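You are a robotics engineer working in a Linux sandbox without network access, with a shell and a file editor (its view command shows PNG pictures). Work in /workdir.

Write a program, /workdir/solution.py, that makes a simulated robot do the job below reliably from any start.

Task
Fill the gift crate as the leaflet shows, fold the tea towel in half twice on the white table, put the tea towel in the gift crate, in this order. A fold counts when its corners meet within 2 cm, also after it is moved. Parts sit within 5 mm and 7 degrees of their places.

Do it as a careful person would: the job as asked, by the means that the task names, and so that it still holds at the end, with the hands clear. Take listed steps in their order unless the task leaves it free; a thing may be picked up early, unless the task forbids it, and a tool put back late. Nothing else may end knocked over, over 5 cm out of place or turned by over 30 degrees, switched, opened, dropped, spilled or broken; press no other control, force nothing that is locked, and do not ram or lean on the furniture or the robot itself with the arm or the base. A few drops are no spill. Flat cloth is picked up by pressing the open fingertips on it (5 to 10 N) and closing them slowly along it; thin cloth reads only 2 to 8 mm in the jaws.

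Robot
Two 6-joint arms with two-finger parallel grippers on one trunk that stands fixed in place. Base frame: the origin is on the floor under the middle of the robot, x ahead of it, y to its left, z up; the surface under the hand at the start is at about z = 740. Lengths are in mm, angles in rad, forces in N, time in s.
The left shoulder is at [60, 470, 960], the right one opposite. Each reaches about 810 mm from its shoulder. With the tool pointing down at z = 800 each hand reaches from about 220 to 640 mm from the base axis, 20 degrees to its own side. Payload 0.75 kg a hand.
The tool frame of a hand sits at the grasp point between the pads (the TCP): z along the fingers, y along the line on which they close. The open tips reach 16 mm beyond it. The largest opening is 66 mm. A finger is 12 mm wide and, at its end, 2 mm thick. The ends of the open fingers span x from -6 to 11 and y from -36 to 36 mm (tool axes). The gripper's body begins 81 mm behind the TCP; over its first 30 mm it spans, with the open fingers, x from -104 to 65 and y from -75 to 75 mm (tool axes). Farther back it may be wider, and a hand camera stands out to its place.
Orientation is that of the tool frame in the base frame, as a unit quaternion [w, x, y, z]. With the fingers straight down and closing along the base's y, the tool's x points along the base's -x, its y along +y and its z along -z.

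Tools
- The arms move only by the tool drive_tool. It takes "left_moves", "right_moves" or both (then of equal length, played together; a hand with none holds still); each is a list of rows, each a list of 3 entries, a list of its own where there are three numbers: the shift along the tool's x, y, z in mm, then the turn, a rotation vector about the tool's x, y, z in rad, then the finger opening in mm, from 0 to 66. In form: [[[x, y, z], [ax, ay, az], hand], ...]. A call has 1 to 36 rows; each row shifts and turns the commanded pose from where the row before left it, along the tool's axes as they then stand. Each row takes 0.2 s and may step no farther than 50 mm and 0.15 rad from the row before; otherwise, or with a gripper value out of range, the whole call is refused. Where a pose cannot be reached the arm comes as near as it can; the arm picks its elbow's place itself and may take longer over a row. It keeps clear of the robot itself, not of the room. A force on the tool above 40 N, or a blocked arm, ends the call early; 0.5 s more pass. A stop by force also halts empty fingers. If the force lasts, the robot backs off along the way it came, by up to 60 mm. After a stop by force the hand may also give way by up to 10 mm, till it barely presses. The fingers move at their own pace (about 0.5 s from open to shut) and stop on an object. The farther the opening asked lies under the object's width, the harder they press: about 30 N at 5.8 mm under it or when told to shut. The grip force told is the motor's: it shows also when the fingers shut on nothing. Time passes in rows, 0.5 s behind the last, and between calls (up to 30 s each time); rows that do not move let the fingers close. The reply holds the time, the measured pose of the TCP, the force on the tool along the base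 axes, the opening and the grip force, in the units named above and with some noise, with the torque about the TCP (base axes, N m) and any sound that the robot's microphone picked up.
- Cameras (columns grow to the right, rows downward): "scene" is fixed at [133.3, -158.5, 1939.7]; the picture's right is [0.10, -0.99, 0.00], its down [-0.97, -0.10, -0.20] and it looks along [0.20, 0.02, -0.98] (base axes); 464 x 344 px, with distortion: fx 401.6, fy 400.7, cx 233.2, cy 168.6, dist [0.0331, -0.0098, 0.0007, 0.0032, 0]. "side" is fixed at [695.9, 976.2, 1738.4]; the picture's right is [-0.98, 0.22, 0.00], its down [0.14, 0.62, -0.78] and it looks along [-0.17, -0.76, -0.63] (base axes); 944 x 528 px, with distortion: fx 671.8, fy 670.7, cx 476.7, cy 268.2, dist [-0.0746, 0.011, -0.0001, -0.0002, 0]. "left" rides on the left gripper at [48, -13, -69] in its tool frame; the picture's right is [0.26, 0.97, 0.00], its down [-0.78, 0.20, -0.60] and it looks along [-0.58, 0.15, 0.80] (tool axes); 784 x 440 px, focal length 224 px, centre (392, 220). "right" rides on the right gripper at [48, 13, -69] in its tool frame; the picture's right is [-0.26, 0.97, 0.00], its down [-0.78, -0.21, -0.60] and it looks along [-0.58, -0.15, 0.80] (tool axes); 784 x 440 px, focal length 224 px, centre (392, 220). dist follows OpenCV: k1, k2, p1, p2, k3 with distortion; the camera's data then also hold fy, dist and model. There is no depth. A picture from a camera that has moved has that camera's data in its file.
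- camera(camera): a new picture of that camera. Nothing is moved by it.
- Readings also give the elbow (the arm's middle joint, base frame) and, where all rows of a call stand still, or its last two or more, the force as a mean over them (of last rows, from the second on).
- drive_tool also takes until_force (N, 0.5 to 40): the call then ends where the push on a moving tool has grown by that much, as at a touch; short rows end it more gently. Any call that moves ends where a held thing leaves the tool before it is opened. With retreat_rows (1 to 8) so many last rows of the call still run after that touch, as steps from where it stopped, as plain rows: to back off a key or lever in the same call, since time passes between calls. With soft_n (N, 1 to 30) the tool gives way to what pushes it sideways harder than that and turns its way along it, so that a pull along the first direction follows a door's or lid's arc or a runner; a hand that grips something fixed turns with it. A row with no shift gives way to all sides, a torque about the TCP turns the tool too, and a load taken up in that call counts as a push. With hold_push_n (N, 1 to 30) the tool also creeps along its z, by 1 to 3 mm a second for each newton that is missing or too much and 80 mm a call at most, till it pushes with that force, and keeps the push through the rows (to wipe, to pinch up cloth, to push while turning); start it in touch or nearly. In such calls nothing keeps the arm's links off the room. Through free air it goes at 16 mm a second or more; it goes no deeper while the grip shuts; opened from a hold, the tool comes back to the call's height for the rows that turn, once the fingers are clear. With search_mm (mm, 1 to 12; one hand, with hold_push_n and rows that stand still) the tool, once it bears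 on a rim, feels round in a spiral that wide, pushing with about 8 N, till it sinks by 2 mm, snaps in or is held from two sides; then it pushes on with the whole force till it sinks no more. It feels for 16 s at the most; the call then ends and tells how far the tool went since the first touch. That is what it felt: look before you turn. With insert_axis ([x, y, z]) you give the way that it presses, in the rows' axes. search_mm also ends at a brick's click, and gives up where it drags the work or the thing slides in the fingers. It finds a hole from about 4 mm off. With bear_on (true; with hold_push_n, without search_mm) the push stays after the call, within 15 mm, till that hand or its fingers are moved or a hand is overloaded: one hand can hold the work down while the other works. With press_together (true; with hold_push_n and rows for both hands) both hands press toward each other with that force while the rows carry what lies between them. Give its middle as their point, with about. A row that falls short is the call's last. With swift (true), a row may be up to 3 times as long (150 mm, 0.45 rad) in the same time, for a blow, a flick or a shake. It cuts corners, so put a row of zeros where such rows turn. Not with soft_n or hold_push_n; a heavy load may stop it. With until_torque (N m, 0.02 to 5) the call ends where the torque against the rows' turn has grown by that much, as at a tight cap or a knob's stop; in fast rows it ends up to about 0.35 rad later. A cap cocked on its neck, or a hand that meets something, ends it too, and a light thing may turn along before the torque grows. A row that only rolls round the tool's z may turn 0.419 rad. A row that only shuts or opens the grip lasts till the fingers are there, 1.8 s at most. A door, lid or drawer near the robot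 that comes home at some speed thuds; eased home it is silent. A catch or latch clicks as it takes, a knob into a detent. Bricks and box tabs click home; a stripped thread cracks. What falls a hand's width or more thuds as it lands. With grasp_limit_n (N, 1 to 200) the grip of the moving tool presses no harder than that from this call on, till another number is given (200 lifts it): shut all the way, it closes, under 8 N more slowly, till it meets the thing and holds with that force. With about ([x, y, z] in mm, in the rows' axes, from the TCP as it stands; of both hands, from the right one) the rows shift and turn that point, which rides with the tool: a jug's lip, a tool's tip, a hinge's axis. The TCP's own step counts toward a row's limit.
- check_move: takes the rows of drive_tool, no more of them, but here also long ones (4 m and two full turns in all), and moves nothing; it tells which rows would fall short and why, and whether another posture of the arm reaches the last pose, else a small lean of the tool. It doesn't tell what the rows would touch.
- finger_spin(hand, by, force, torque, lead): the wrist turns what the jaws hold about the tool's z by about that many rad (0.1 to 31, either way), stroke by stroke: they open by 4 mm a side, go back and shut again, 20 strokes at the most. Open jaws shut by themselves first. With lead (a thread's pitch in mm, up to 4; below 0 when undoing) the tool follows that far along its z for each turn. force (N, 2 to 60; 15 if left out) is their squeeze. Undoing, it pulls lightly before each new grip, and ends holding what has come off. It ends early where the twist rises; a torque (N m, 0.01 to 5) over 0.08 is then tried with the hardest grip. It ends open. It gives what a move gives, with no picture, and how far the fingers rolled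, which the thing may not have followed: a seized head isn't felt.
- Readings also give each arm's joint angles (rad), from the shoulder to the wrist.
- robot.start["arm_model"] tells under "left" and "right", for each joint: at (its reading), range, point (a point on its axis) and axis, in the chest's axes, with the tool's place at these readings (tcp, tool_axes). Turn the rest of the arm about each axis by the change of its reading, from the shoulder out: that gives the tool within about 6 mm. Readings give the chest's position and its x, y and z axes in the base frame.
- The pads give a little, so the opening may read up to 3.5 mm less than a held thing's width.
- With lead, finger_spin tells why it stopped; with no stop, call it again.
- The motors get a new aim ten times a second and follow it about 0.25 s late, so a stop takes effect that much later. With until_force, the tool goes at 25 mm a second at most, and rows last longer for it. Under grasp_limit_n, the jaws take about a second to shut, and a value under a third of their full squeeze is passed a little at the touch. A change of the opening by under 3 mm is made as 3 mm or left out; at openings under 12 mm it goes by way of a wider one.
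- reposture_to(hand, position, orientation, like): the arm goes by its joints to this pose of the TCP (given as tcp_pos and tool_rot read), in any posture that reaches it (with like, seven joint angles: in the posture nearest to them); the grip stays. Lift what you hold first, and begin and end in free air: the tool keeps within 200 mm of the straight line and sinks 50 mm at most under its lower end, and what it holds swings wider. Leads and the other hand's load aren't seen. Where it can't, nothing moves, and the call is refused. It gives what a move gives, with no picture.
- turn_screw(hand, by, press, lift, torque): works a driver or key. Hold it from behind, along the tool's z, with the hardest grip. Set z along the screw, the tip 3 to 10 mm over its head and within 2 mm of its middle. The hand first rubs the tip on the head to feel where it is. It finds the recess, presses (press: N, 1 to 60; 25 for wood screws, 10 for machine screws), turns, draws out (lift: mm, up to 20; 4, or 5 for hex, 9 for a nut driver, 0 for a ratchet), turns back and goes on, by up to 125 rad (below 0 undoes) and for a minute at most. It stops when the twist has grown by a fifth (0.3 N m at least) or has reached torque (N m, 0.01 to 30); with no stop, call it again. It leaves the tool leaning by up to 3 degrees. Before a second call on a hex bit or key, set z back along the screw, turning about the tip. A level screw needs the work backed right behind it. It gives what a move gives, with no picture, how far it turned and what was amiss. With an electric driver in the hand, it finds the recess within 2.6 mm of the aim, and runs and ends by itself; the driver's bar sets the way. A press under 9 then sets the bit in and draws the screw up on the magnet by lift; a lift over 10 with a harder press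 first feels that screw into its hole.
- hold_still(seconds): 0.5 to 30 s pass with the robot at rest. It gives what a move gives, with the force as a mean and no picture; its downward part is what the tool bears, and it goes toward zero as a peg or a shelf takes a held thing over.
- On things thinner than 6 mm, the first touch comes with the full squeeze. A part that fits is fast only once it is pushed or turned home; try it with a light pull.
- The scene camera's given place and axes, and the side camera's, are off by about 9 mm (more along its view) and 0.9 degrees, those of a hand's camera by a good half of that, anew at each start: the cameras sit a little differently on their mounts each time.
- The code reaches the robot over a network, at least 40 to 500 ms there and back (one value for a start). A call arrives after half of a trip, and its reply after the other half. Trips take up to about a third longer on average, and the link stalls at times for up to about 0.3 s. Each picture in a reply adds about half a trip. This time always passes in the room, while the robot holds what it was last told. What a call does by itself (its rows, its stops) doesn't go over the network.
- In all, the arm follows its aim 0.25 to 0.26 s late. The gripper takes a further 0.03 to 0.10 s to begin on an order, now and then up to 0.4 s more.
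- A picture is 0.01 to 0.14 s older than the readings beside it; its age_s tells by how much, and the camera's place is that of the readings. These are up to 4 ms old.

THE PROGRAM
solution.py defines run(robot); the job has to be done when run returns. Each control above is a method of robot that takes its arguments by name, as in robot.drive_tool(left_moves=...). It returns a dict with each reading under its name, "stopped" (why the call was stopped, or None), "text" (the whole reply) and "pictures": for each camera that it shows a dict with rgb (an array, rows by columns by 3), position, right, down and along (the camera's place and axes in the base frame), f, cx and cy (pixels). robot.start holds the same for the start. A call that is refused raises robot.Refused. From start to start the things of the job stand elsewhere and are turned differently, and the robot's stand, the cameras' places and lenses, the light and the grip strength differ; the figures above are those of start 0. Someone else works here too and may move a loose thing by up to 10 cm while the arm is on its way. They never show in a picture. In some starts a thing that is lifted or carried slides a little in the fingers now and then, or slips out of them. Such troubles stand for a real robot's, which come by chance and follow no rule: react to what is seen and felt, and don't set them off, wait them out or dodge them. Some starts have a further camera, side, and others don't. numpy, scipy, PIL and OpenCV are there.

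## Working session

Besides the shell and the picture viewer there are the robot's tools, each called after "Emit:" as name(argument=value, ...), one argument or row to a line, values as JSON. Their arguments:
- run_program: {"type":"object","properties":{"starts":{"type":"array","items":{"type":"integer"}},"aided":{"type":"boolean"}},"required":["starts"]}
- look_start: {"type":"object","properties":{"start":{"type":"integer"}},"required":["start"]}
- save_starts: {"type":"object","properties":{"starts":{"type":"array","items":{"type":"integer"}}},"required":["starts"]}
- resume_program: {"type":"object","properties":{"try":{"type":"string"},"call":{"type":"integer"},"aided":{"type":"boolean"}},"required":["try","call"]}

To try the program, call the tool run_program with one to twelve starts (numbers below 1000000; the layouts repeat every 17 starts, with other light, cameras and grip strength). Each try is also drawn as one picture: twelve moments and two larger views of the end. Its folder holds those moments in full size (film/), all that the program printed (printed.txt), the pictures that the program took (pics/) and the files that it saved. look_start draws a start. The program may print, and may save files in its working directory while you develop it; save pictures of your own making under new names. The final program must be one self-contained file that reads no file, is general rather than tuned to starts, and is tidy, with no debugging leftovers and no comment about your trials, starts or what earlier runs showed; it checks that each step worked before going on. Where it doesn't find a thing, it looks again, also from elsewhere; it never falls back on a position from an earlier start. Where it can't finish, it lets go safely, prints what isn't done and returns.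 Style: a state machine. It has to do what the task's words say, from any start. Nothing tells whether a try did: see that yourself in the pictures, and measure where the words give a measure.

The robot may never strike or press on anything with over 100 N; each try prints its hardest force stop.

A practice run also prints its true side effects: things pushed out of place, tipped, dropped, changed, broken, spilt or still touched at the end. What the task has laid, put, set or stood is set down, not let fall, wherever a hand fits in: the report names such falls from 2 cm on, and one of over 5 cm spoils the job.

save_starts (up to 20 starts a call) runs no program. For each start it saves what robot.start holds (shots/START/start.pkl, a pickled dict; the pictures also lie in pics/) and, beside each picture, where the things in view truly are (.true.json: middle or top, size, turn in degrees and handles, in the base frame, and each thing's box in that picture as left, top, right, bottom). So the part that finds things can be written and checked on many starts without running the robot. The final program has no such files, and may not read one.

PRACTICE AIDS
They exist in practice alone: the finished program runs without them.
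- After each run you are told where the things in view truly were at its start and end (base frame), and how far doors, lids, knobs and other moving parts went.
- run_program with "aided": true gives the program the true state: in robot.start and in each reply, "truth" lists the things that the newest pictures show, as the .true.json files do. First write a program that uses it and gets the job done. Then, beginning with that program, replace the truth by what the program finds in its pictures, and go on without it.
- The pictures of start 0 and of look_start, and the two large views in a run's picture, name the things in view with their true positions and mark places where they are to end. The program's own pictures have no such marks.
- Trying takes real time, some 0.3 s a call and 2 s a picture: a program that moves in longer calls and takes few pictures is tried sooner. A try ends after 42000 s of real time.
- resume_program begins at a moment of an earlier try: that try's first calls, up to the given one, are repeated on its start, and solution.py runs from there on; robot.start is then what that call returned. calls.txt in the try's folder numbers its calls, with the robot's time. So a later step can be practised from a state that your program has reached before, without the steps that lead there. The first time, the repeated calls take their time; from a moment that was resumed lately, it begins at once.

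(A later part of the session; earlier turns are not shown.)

View /workdir/tmp/a.png

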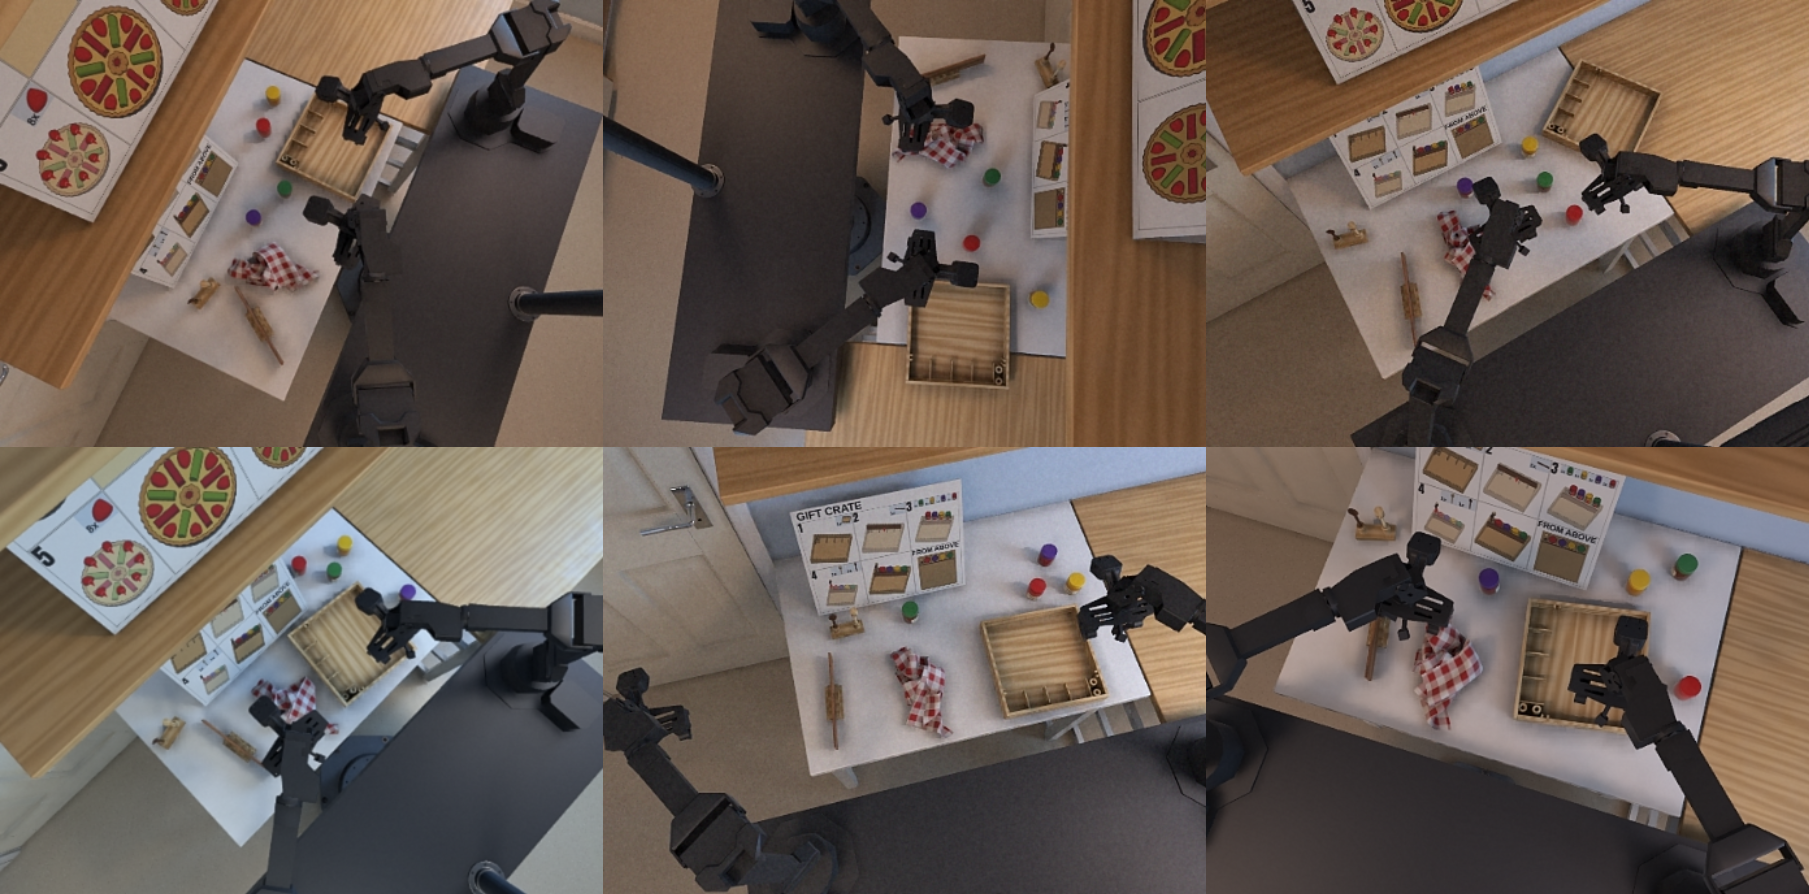

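```bash
cd /workdir; cat src/f_plan.py src/h_fill.py
```

```text
# --------------------------------------------------------------------------
# The parts of the crate as the leaflet shows them, and the ways to hold them
# --------------------------------------------------------------------------

ROUND = [level((0, 0, 0), k * math.pi / 12) for k in range(24)]
QUARTERS, TWOFOLD = ROUND[::6], ROUND[::12]


class Grip:
    """A tool pose in a part's frame, with the fingertips `depth` beyond a point of the part."""

    def __init__(self, point, yaw, lean, width, cost=0.0, final=True, depth=6.0):
        R = downward(yaw * DEG, lean * DEG)
        self.tool = pose(point - R @ (TIP - depth * UP), R)
        self.width, self.cost, self.final = width, cost, final
        self.wide, self.ajar = min(OPEN, width + 30), width + 7

    def fits(self, width):
        return max(self.width - 4.5, 1.2) < width < self.width + 3.5


class Part:
    """`home` is its place in the crate, reached from `entry` mm above; `turns` leave it looking the same."""

    def __init__(self, name, model, home, entry, turns, grips, wobble=0.012):
        self.name, self.model, self.entry, self.turns = name, model, entry, turns
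        self.wobble = wobble  # how far it may lean in its place
        self.home = pose(at_height(home, Crate.FLOOR))
        self.grips = [grip for grip in grips if clearance(hand(grip.width + 4), grip.tool, [(model, pose())]) > 0.5]
        self.pose = None  # where it stands, if that is known
        self.last = None  # where it was before it went astray
        self.arm = self.grip = self.in_hand = None
        self.packed, self.retries = False, 0


def leaflet_parts():
    """The divider first, then the jars, then the spoon and the dipper."""
    leans = (-15, 0, 15, 25, 35, 45)
    divider = [Grip((x, 0, 31), 0, lean, 6, abs(lean - 10) / 30 - x / 6, depth=4) for lean in leans for x in (0, -30)]
    divider += [Grip((x, 0, 28), 0, lean, 6, abs(x) / 30, final=False) for x, lean in
                [*itertools.product((-55, -70, -85), (35, 45, 55)), (-100, 25), (70, -35), (85, -20), (100, 0)]]
    jar = [Grip((0, 0, z), 0, lean, 44, abs(lean - 10) / 30 + z / 20) for lean in leans[1:] + (55,) for z in (42, 50)]
    shaft = [(z, lean) for z in (47, 53) for lean in (45, 55, 65, 90)]
    spoon = [Grip((0, 0, 86), 0, lean, 4, abs(lean - 30) / 20) for lean in leans]
    spoon += [Grip((0, 0, 88), 90, lean, 20, 5 + abs(lean - 25) / 30) for lean in leans]
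    spoon += [Grip((0, 0, z), yaw, lean, 7, 1 + abs(yaw - 90) / 60) for z, lean in shaft for yaw in range(0, 180, 15)]
    dipper = [Grip((0, 0, 86), 0, lean, 19, abs(lean - 30) / 20) for lean in leans]
    dipper += [Grip((0, 0, z), 0, lean, 7, 1.0, final=False) for z, lean in shaft]
    return ([Part("divider", DIVIDER, (0, Crate.SLOT), 34, TWOFOLD, divider)]
            + [Part(colour + " jar", JARS[colour], bay, 42, ROUND, jar) for colour, bay in Crate.BAYS.items()]
            + [Part("spoon", SPOON, Crate.SOCKETS["spoon"], 28, TWOFOLD, spoon, 0.04),
               Part("dipper", DIPPER, Crate.SOCKETS["dipper"], 28, ROUND, dipper, 0.04)])


# --------------------------------------------------------------------------
# Choosing grips and ways that keep clear of everything
# --------------------------------------------------------------------------

# The table, the robot's own stand, the wall and its shelf.
ROOM = Solid(box((100, -1100, 600), (900, 600, TABLE)), box((-200, -800, 600), (160, 800, 852)),
             box((815, -1100, 600), (950, 1100, 1500)), box((470, -1100, 1380), (950, 1100, 1500)))
STAND = Solid(box((-200, -800, 600), (165, 800, 865)))
MEETINGS = [vec(400, 0, 880), vec(360, -50, 880), vec(360, 50, 880)]


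def backed(T, distance):
    return shifted(T, -distance * T[:3, 2])


def cheapest(options):
    """The option whose first entry, its cost, is least."""
    return min(options, key=lambda option: option[0], default=(math.inf, None))


def access(arm, part, T, grip, opening, obstacles):
    """The cost of the easiest way to reach a part at T with a grip, and the part's pose turned to suit it."""
    options = []
    for turned in (T @ turn for turn in part.turns):
        tool = turned @ grip.tool
        cost = arm.strain(tool)
        if cost < math.inf:
            cost += (arm.strain(shifted(tool, (part.entry + 20) * UP)) + arm.strain(backed(tool, 50))) / 3
            options.append((cost + grip.cost, turned))
    best = (math.inf, None)
    for cost, turned in sorted(options, key=lambda option: option[0]):
        if cost >= best[0]:
            break
        tool = turned @ grip.tool
        room = min(clearance(hand(width), backed(tool, distance), obstacles, 12)
                   for width, distance in ((opening, 0), (opening, 25), (OPEN, 65)))
        if room > 1:
            best = cheapest([best, (cost + 4 * ramp(room, 12, 1) ** 2, turned)])
    return best


def accesses(arm, part, T, obstacles, placing):
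    """(cost, grip, turned pose) for each grip with which the part can be picked at T, or placed there."""
    found = [(*access(arm, part, T, grip, grip.ajar if placing else grip.wide, obstacles), grip)
             for grip in part.grips if grip.final or not placing]
    return sorted(((cost, grip, turned) for cost, turned, grip in found if cost < math.inf), key=lambda o: o[0])


def meeting(part, giver, held, taker, grip):
    """The cost of passing the part from the grip `held` to `grip`, its pose for that, and the taker's turn."""
    best = (math.inf, None, None)
    places = [(giver.strain(T @ held.tool) + giver.strain(backed(T @ held.tool, 50)) / 3, T)
              for T in (pose(point) @ turn for point in MEETINGS for turn in ROUND)]
    places = [place for place in places if place[0] < 3]
    for turn in part.turns[::2 if part.turns is ROUND else 1]:
        tool = turn @ grip.tool
        room = min(clearance(hand(grip.wide), backed(tool, coming), [(hand(held.wide), backed(held.tool, leaving))])
                   for coming, leaving in ((50, 0), (0, 0), (0, 25), (0, 50)))
        if room > 12:
            crowding = 3 * ramp(room, 30, 12) ** 2
            best = cheapest([best] + [(crowding + cost + taker.strain(T @ tool) + taker.strain(backed(T @ tool, 60)) / 3,
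                                       T, turn) for cost, T in places if crowding + cost < best[0]])
    return best


def handover(part, giver, picks, taker, placings):
    """The cheapest (cost, pick, placing, meeting pose, turn) that joins a pick with a placing."""
    best = (math.inf, None)
    pairs = sorted(itertools.product(picks, placings), key=lambda pair: pair[0][0] + pair[1][0])
    for pick, placing in pairs:
        if pick[0] + placing[0] + 1.5 >= best[0]:
            break
        if norm(apply(pick[1].tool, TIP) - apply(placing[1].tool, TIP)) > 25:
            cost, T, turn = meeting(part, giver, pick[1], taker, placing[1])
            best = cheapest([best, (cost + pick[0] + placing[0], pick, placing, T, turn)])
    return best


def route(arm, T, opening, load, obstacles):
    """A path to T, lifted as far as is needed to pass the obstacles. `load` is the part in the hand."""
    shape = hand(round(max(arm.width, opening)))

    def room(tool):
        carried = [(shape, tool)] + ([] if load is None else [(load.model, tool @ load.in_hand)])
        return np.array([min(clearance(*body, [obstacle], 22) for body in carried) for obstacle in obstacles])

    def raised(tool, z):
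        inward = unit(at_height(arm.shoulder - tool[:3, 3], 0))
        lifted = [shifted(tool, (z - tool[2, 3]) * (UP + slope * inward)) for slope in (0, 0.4, 1)]
        return next((above for above in lifted if z > tool[2, 3] and arm.strain(above) < math.inf), tool)
    start = arm.goal
    enough, options = np.minimum(room(start), room(T)) - 2, []
    for lift in (0, 25, 50, 85, 130, 200):
        z = min(start[2, 3], T[2, 3]) + lift
        stops = [start, raised(start, z), raised(T, z), T]
        least = np.min([room(tool) for A, B in zip(stops, stops[1:]) for tool in arm.between(A, B, 30)], 0)
        lack = (np.maximum(enough - least, 0) * (1 + 9 * ramp(least, 12, 0))).sum()
        options.append((lack + lift / 12, stops))
        if lack < 2:
            break
    dbg('  route', arm.side, [round(o[0]) for o in options]) if len(options) > 1 else 0  # DEV
    stops, path = cheapest(options)[1], Path(arm).open(opening)
    for A, B in zip(stops, stops[1:]):
        if A is not B:
            path.swing(B, 100 if load is None else 60)
    return path


def side_look(arm, tool, obstacles):
    """A pose from which the hand's camera sees what lies between the fingertips at `tool` from one side."""
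    def cost(T):
        return arm.strain(T) + 20 * ramp(clearance(hand(OPEN), T, obstacles), 25, 5)
    poses = [backed(tool @ pose(TIP, rot(angle * EX)) @ pose(-TIP), 95) for angle in (-0.55, 0.55)]
    least, T = cheapest((cost(T), T) for T in poses)
    return T if least < 12 else None


def gaze(arm, point, distance, yaw=0.0, lean=0.25):
    """A pose from which the hand's camera sees a point past the fingers; yaw counts from the arm's own way."""
    options, way = [], heading(point - arm.shoulder)
    for more_lean, less_yaw in itertools.product((0, 0.15, -0.15, 0.3, 0.45, 0.6, 0.75), (1, 0.5, 0)):
        R = downward(way + yaw * less_yaw, lean + more_lean)
        T = pose(point - R @ (vec(48, 0, -69) + distance * unit((-0.2, 0, 1))), R)
        options.append((arm.strain(T) + 3 * abs(more_lean) + 2 * (1 - less_yaw) + 9 * ramp(T[2, 3], 880, 840), T))
    cost, T = cheapest(options)
    return T if cost < 9 or distance > 700 else gaze(arm, point, distance + 60, yaw, lean)


# --------------------------------------------------------------------------
# Filling the crate. Each step returns the state that follows it.
# --------------------------------------------------------------------------

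State = enum.Enum("State", "SURVEY NEXT_PART FIND_PART PICK CARRY HAND_OVER SET_ASIDE PLACE CHECK_PART RESCUE_PART "
                           "MAKE_ROOM MOVE_BLOCK LIFT_TOWEL TAKE_DIAGONAL TAKE_EDGE SPREAD TAKE_END FIRST_FOLD TURN_TOWEL "
                           "SECOND_FOLD TAKE_FOLDED STOW RESCUE_TOWEL RETURN_BLOCK RESCUE_BLOCK INSPECT DONE GIVE_UP")
HOPS = [(0, 0), (2.7, 0), (2.7, 180), (2.7, 65), (2.7, -115), (2.7, -65), (2.7, 115), (5, 0), (5, 180)]  # mm, degrees


class Packer:
    def __init__(self, bench):
        self.bench = bench
        self.left, self.right = bench.arms
        self.part = None

    def survey(self):
        """Find all the things, and calibrate the arms and the scene camera on them."""
        bench = self.bench
        for arm in bench.arms:
            bench.align(arm)
        bench.park()
        above = bench.look()
        finders = {DIVIDER_IN_BLOCK: find_divider, FULL_HOLDER: find_holder, LEAFLET: find_leaflet}
        finders.update({jar: functools.partial(find_jar, jar) for jar in JARS.values()})
        for model, find in finders.items():
            fit = find(above, *WORK_AREA)
            bench.mark(model, *((above, fit) if fit else bench.search(find)))
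        self.note_places(above)
        bench.locate_crate()
        bench.move(bench.aside(self.right))
        view, fit = bench.acquire(self.left, DIVIDER_IN_BLOCK, find_divider, 300)
        bench.sighted(view, bench.marks[DIVIDER_IN_BLOCK], fit)
        bench.recognise(view, FULL_HOLDER, 7, 0.03)
        bench.observe(bench.peek(self.left, fit.pose[:3, 3], 260, 0.9, 0.5), DIVIDER_IN_BLOCK)
        for yaw, lean in ((-1.6, 0.3), (-0.9, 0.0)):
            bench.go(self.left, pose((400, 80, 930), downward(yaw, lean)))
            bench.observe(bench.look(self.left), CRATE)
        self.note_places(above)
        return State.NEXT_PART

    def note_places(self, above):
        bench = self.bench
        above.T = above.placed(bench.scene.error)
        bench.edges = table_edges(above)
        bench.block.pose, holder = bench.marks[DIVIDER_IN_BLOCK].pose, bench.marks[FULL_HOLDER].pose
        bench.fixtures.update({HOLDER: holder, LEAFLET: bench.marks[LEAFLET].pose})
        for part in bench.parts:
            if part.model is DIVIDER:
                part.pose = bench.block.pose @ IN_BLOCK
            else:
                part.pose = holder @ IN_HOLDER[part.name] if part.name in IN_HOLDER else bench.marks[part.model].pose
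        heap = bench.towel_points(above, cell=7, z=TABLE + 20) - 20 * UP
        bench.heap = Solid(np.vstack([heap, (heap + heap.mean(0)) / 2 + 55 * UP])) if len(heap) else None
        dbg('places', *[err(p, p.pose)[:2] for p in bench.parts], vec(*bench.edges), bench.marks[LEAFLET].pose[:2, 3], heap.mean(0))  # DEV

    def next_part(self):
        self.part = next((part for part in self.bench.parts if not part.packed), None)
        if self.part is None:
            return State.MAKE_ROOM
        return State.FIND_PART if self.part.pose is None else State.PICK

    def find_part(self):
        """Look for a part that is not where it was: in its stand, which may have been moved, or on the table."""
        bench, part = self.bench, self.part
        bench.forget(part)
        _, fit = bench.search(functools.partial(self.spot, part), bench.nearest(part.last[:3, 3]), part.last)
        part.pose = fit.pose
        if fit.model is DIVIDER_IN_BLOCK:
            bench.block.pose = standing(fit.pose)
            part.pose = bench.block.pose @ IN_BLOCK
        elif HOLDER in fit.model.members:
            bench.fixtures[HOLDER] = standing(fit.pose)
            for utensil in bench.parts[bench.parts.index(part):]:
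                utensil.pose = bench.fixtures[HOLDER] @ IN_HOLDER[utensil.name]
        elif fit.pose[2, 2] > 0.98:
            part.pose = standing(fit.pose, bench.ground(fit.pose[:3, 3]))
        dbg('found', part.name, err(part, part.pose))  # DEV
        return State.PICK

    def spot(self, part, view, low, high):
        if part.model is DIVIDER:
            return find_divider(view, low, high)
        if part.name in IN_HOLDER:
            return find_holder(view, low, high, FULL_HOLDER if part.model is SPOON else DIPPER_IN_HOLDER)
        return find_jar(part.model, view, low, high)

    def get_clear(self, part):
        """Let go of all but a part that is still properly held, and rise."""
        bench = self.bench
        if part.arm is not None and not part.grip.fits(part.arm.width):
            part.last, part.arm = part.arm.pose @ part.in_hand, None
        elif part.pose is not None:
            part.last, part.pose = part.pose, None
        part.packed = False
        for arm in sorted(bench.arms, key=lambda arm: arm is part.arm):
            if arm is not part.arm:
                bench.squeeze(arm, max(arm.opening, arm.width + 10))
            bench.withdraw(arm, 45 * (UP if arm is part.arm else -arm.goal[:3, 2]))

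    def rescue_part(self):
        """After a mishap: see where the crate stands, and go on with the part if it is still held."""
        bench, part = self.bench, self.part
        self.get_clear(part)
        bench.follow_crate()
        if part.arm is None:
            return State.FIND_PART
        bench.check_load(part)
        return State.CARRY

    def ways(self, arm, part, T, placing=False):
        return accesses(arm, part, T, self.bench.obstacles(part), placing)

    def placings(self, part):
        return self.ways(self.right, part, self.bench.crate @ part.home, True)

    def best_pick(self, part, T, placings):
        """(cost, arm, grip, turned pose) for the best way to get a part from T into the crate without setting it down."""
        direct = cheapest((pick[0] + placing[0], self.right, *pick[1:]) for pick in self.ways(self.right, part, T)
                          for placing in placings if pick[1] is placing[1])
        if direct[1] is not None or part.model in JARS.values():
            return direct
        cost, pick = handover(part, self.left, self.ways(self.left, part, T), self.right, placings)[:2]
        return direct if pick is None else (cost, self.left, *pick[1:])

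    def sight(self, arm, part, belief):
        """What is known of the part's pose after a look with the hand's camera."""
        fit = part.model.refit(self.bench.look(arm, alone=True), belief)
        dbg('  sight', part.name, fit.count, fit.merit, g6(fit.x), 'err', err(part, fit.pose))  # DEV
        if fit.merit < (0.4 if isinstance(belief, Belief) else 0.22):
            raise Trouble("it is not where it was")
        return fit

    def close_in(self, arm, part, grip, T, shift, turn):
        """Guide the hand onto a part that is expected at T, and shut it. Gives the part's pose in the hand."""
        bench = self.bench
        belief = Belief(T, shift, turn, T @ pose(part.model.high * UP / 2))
        oblique = side_look(arm, T @ grip.tool, bench.surroundings(arm)) if grip.width < 30 else None
        if oblique is not None:
            bench.go(arm, oblique, OPEN)
            with contextlib.suppress(Trouble):
                belief = self.sight(arm, part, belief)
        bench.go(arm, backed(belief.pose @ grip.tool, 65), OPEN)
        belief = self.sight(arm, part, belief)
        bench.move(Path(arm).open(grip.wide).line(backed(belief.pose @ grip.tool, 28), 25))
        bench.settle(arm, tries=1)
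        T = self.sight(arm, part, belief).pose
        bench.move(Path(arm).line(backed(T @ grip.tool, 24)).line(T @ grip.tool, 12))
        bench.settle(arm, within=2.0, tries=1)
        bench.squeeze(arm, 0)
        dbg('  closed', arm.width, g6(gap(T @ grip.tool, arm.pose)))  # DEV
        if not grip.fits(arm.width):
            raise Trouble("the fingers missed it")
        held = inv(arm.pose) @ T
        return shifted(held, -EY * apply(held @ grip.tool, TIP)[1])

    def take(self, part, arm, grip, T):
        bench = self.bench
        dbg('pick', part.name, arm.side, gs(grip))  # DEV
        bench.make_way(bench.other(arm), T, 450)
        part.in_hand = self.close_in(arm, part, grip, T, vec(7, 7, 2), vec(0.015, 0.015, 0.02))
        part.arm, part.grip, part.pose = arm, grip, None
        bench.forget(part)
        bench.move(Path(arm).by(8 * UP).by(40 * UP, 14))
        bench.check_load(part)

    def pick(self):
        part = self.part
        choice = self.best_pick(part, part.pose, self.placings(part))
        if choice[1] is None:
            choice = cheapest((cost, arm, grip, T) for arm in self.bench.arms
                              for cost, grip, T in self.ways(arm, part, part.pose))
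        if choice[1] is None:
            raise Trouble("no hand can take it")
        self.take(part, *choice[1:])
        return State.CARRY

    def carry(self):
        """Choose how the part gets from the hand that holds it to its place."""
        part, placings = self.part, self.placings(self.part)
        if part.arm is self.right and any(placing[1] is part.grip for placing in placings):
            return State.PLACE
        if part.arm is self.left and part.model not in JARS.values():
            return State.HAND_OVER
        return State.SET_ASIDE

    def hand_over(self):
        bench, part, giver, taker = self.bench, self.part, self.left, self.right
        plan = handover(part, giver, [(0, part.grip)], taker, self.placings(part))
        if plan[1] is None:
            return State.SET_ASIDE
        _, _, (_, grip, _), T, turn = plan
        dbg('hand over', gs(grip), plan[0], T[:3, 3], heading(T[:3, 0]), heading(turn[:3, 0]))  # DEV
        bench.make_way(taker, T, 250)
        bench.go(giver, T @ inv(part.in_hand))
        bench.check_load(part)
        held = self.close_in(taker, part, grip, giver.pose @ part.in_hand @ turn, 4.0, 0.025)
        bench.squeeze(giver, part.grip.wide)
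        part.arm, part.grip, part.in_hand = taker, grip, held
        bench.move(Path(giver).line(backed(giver.goal, 50), 25))
        return State.PLACE

    def free_places(self, part, attitude, wish, reserved=None):
        """Poses on the table with room for the part in an attitude, those nearest to a wish first."""
        bench = self.bench
        room = bench.free_space(bench.things(part) + [(solid, pose()) for solid in (bench.heap, reserved) if solid])
        spots, space = FLOOR[::4, ::4].reshape(-1, 3), room[::4, ::4].ravel()
        cost = np.linalg.norm(spots - wish, axis=1) + 300 * ramp(space, 75, 30) + 1e4 * (space < 26)
        for spot, turn in itertools.product(spots[np.argsort(cost)[:240]], ROUND[:12:3]):
            T = pose(spot) @ turn @ attitude
            if at_floor(room, apply(T, part.model.points)).min() > 5:
                yield T

    def put_down(self, part, T):
        bench, arm = self.bench, part.arm
        seat = T @ inv(part.in_hand)
        bench.go(arm, shifted(seat, 40 * UP))
        bench.move(Path(arm).line(shifted(seat, 8 * UP), 15))
        bench.settle(arm, tries=1)
        bench.move(Path(arm).line(shifted(seat, -2.5 * UP), 3))
        self.let_go(part, T, part.grip.wide)

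    def let_go(self, part, T, opening):
        bench, arm = self.bench, part.arm
        bench.squeeze(arm, opening)
        part.arm, part.pose = None, T
        away = [backed(shifted(arm.goal, rise * UP), distance) for rise, distance in ((0, 25), (12, 50), (20, 70))]
        bench.move(Path(arm).line(away[0], 12).line(away[1]).open(OPEN).line(away[2]))

    def set_aside(self):
        """Put the part where it can be taken with a better grip, or by the other hand."""
        bench, part, placings = self.bench, self.part, self.placings(self.part)
        for place in self.free_places(part, pose(), vec(420, -20, TABLE)):
            T = access(part.arm, part, place, part.grip, part.grip.wide, bench.obstacles())[1]
            if T is not None and self.best_pick(part, T, placings)[1] is not None:
                dbg('set aside', T[:3, 3])  # DEV
                self.put_down(part, T)
                return State.PICK
        raise Trouble("there is no room to set it down")

    def put_away(self, part):
        """Stand a held part on the nearest free place."""
        for place in self.free_places(part, pose(), at_height(part.arm.pose[:3, 3], TABLE)):
            T = access(part.arm, part, place, part.grip, part.grip.wide, self.bench.obstacles())[1]
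            if T is not None:
                self.put_down(part, T)
                return

    def watch(self, part):
        """Measure the held part against the crate; a thin one from the side as well."""
        bench = self.bench
        bench.check_load(part, *map(bench.look_at_crate, bench.arms[part.model in JARS.values():]))

    def vantage(self, point, tool):
        """A pose from which the left hand's camera sees a point under the right hand at `tool`, best from its side."""
        obstacles = self.bench.obstacles() + [(hand(OPEN), shifted(tool, z * UP)) for z in (0, -50)]

        def cost(T):
            sight = at_height(point - (T @ self.left.seat)[:3, 3], 0)
            return (20 * ramp(clearance(hand(OPEN), T, obstacles, 40), 40, 20) + self.left.strain(T) / 2 + norm(sight) / 100
                    + 3 * abs(unit(sight) @ toward(tool_yaw(tool))))
        return min((gaze(self.left, point, distance, yaw, 0.85) for distance in range(220, 460, 40)
                    for yaw in (0, -0.4, 0.4, -0.8, 0.8)), key=cost)

    def thread(self, arm, part, T):
        """Start the divider into its slots: one end first, then that end against the wall, then the other."""
        def held(along, depth, tilt, across=0.0, yaw=0.0):
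            end = DIVIDER.high * EX
            return T @ pose(end + (along, across, part.entry - depth), rot((0, tilt, yaw))) @ pose(-end) @ inv(part.in_hand)
        path, tilt = Path(arm), 4 * DEG
        path.line(held(-3.5, -3, tilt), 4)
        for i, depth in enumerate(np.linspace(-3, 8, 31)):
            path.add(held(-3.5, depth, tilt, across=2 * math.sin(i * math.pi / 6)))
        for i, along in enumerate(np.linspace(-3.5, 6, 13)):
            path.add(held(along, 8, tilt, across=1.5 * math.sin(i * math.pi / 3)))
        for i, share in enumerate(np.linspace(1, 0, 31)):
            path.add(held(6, 8, share * tilt, yaw=0.01 * math.sin(i * math.pi / 6)))
        self.bench.move(path.line(held(2, 9, 0), 2))
        self.watch(part)
        off = gap(np.eye(4), inv(T) @ arm.pose @ part.in_hand)
        dbg('  thread', g6(off), g6(gap(arm.goal, arm.pose)), arm.force, seat_err(part))  # DEV
        if abs(off[4]) > 2.2 * DEG:
            raise Trouble("one end has missed its slot")

    def sink(self, arm, part, T):
        """Lower the part to T. Where it meets an edge, lift it off and try next to that place."""
        for radius, angle in HOPS:
            seat = shifted(T, radius * toward(tool_yaw(arm.goal) + angle * DEG)) @ inv(part.in_hand)
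            height, stalls = gap(seat, arm.pose)[2], 0
            if radius:
                self.bench.move(Path(arm).line(shifted(arm.goal, (arm.pose - arm.goal)[2, 3] * UP + 4 * UP), 4)
                                .line(shifted(seat, (height + 4) * UP), 3))
                self.bench.settle(arm, within=0.8, tries=1)
            while height > 1.0 and stalls < 2:
                press = 5 if height > part.entry - 7 else 14
                path = Path(arm).correct(0 if stalls else 0.8, height=False)
                self.bench.move(path.line(shifted(seat, max(height - press, -2.5) * UP), press / 3))
                before, height = height, gap(seat, arm.pose)[2]
                dbg('  sink', radius, angle, g6(gap(seat, arm.pose)), arm.force)  # DEV
                stalls = stalls + 1 if height > before - 2 else 0
            if height < 8:
                return
        raise Trouble("it does not go in")

    def place(self):
        bench, part, arm = self.bench, self.part, self.right
        cost, turned = access(arm, part, bench.crate @ part.home, part.grip, part.grip.ajar, bench.obstacles())
        if turned is None:
            return State.SET_ASIDE
        home = inv(bench.crate) @ turned
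        dbg('place', part.name, cost)  # DEV

        def above(height):
            return shifted(bench.crate @ home, (part.entry + height) * UP) @ inv(part.in_hand)
        bench.go(arm, above(25))
        if part.model not in JARS.values():
            bench.go(self.left, self.vantage(turned[:3, 3] + 45 * UP, above(25)), OPEN)
        for height in (14, 12) if part.model is DIVIDER else (6, 3):
            self.watch(part)
            bench.move(Path(arm).line(above(height), 10))
            bench.settle(arm, within=0.8)
        if part.model is DIVIDER:
            self.thread(arm, part, bench.crate @ home)
        self.sink(arm, part, bench.crate @ home)
        self.let_go(part, bench.crate @ home, part.grip.ajar)
        return State.CHECK_PART

    def seated(self, part, views, slack):
        """Whether the part sits in its place in these views, give or take `slack` mm."""
        bench = self.bench
        home = bench.crate @ part.home
        middle = pose(part.model.high * UP / 2)
        fit, merits = Belief(home, (3, 3, 4), part.wobble, home @ middle), []
        for view in views:
            fit = part.model.refit(bench.masked(view, part), fit, bench.crate)
            merits += [fit.merit] * fit.count
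            dbg('verify', part.name, view.arm.side, fit.count, fit.merit, g6(gap(np.eye(4), inv(home @ middle) @ fit.pose @ middle)), 'true', seat_err(part))  # DEV
        off = gap(np.eye(4), inv(home @ middle) @ fit.pose @ middle)
        part.last = fit.pose
        return (len(merits) > 14 and np.mean(merits) > 0.45 and norm(off[:2]) < slack and abs(off[2]) < 5
                and norm(off[3:5]) < 6 * DEG)

    def check_part(self):
        """See that the part sits in its place; in doubt, look again from above."""
        bench, part, arm = self.bench, self.part, self.right
        jar = part.model in JARS.values()
        slack = min(3.3 + part.retries, 5) if jar else 6
        part.packed = True
        views = [bench.look_at_crate(arm) for arm in bench.arms[jar:]]
        if not jar:
            bench.move(bench.aside(self.left))
        if self.seated(part, views, slack):
            return State.NEXT_PART
        views = []
        for yaw, lean in ((-0.7, 0.4), (0.7, 0.4), (0, 0.1)):
            bench.go(arm, gaze(arm, (bench.crate @ part.home)[:3, 3], 230 + part.model.high[2], yaw, lean), OPEN)
            views.append(bench.look_at_crate(arm))
            if len(views) > 1 and self.seated(part, views[-2:], slack):
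                return State.NEXT_PART
        part.packed, part.pose, part.retries = False, part.last, part.retries + 1
        dbg('NOT SEATED')  # DEV
        if part.retries > 3:
            raise Trouble("it does not sit in its place")
        return State.PICK
```

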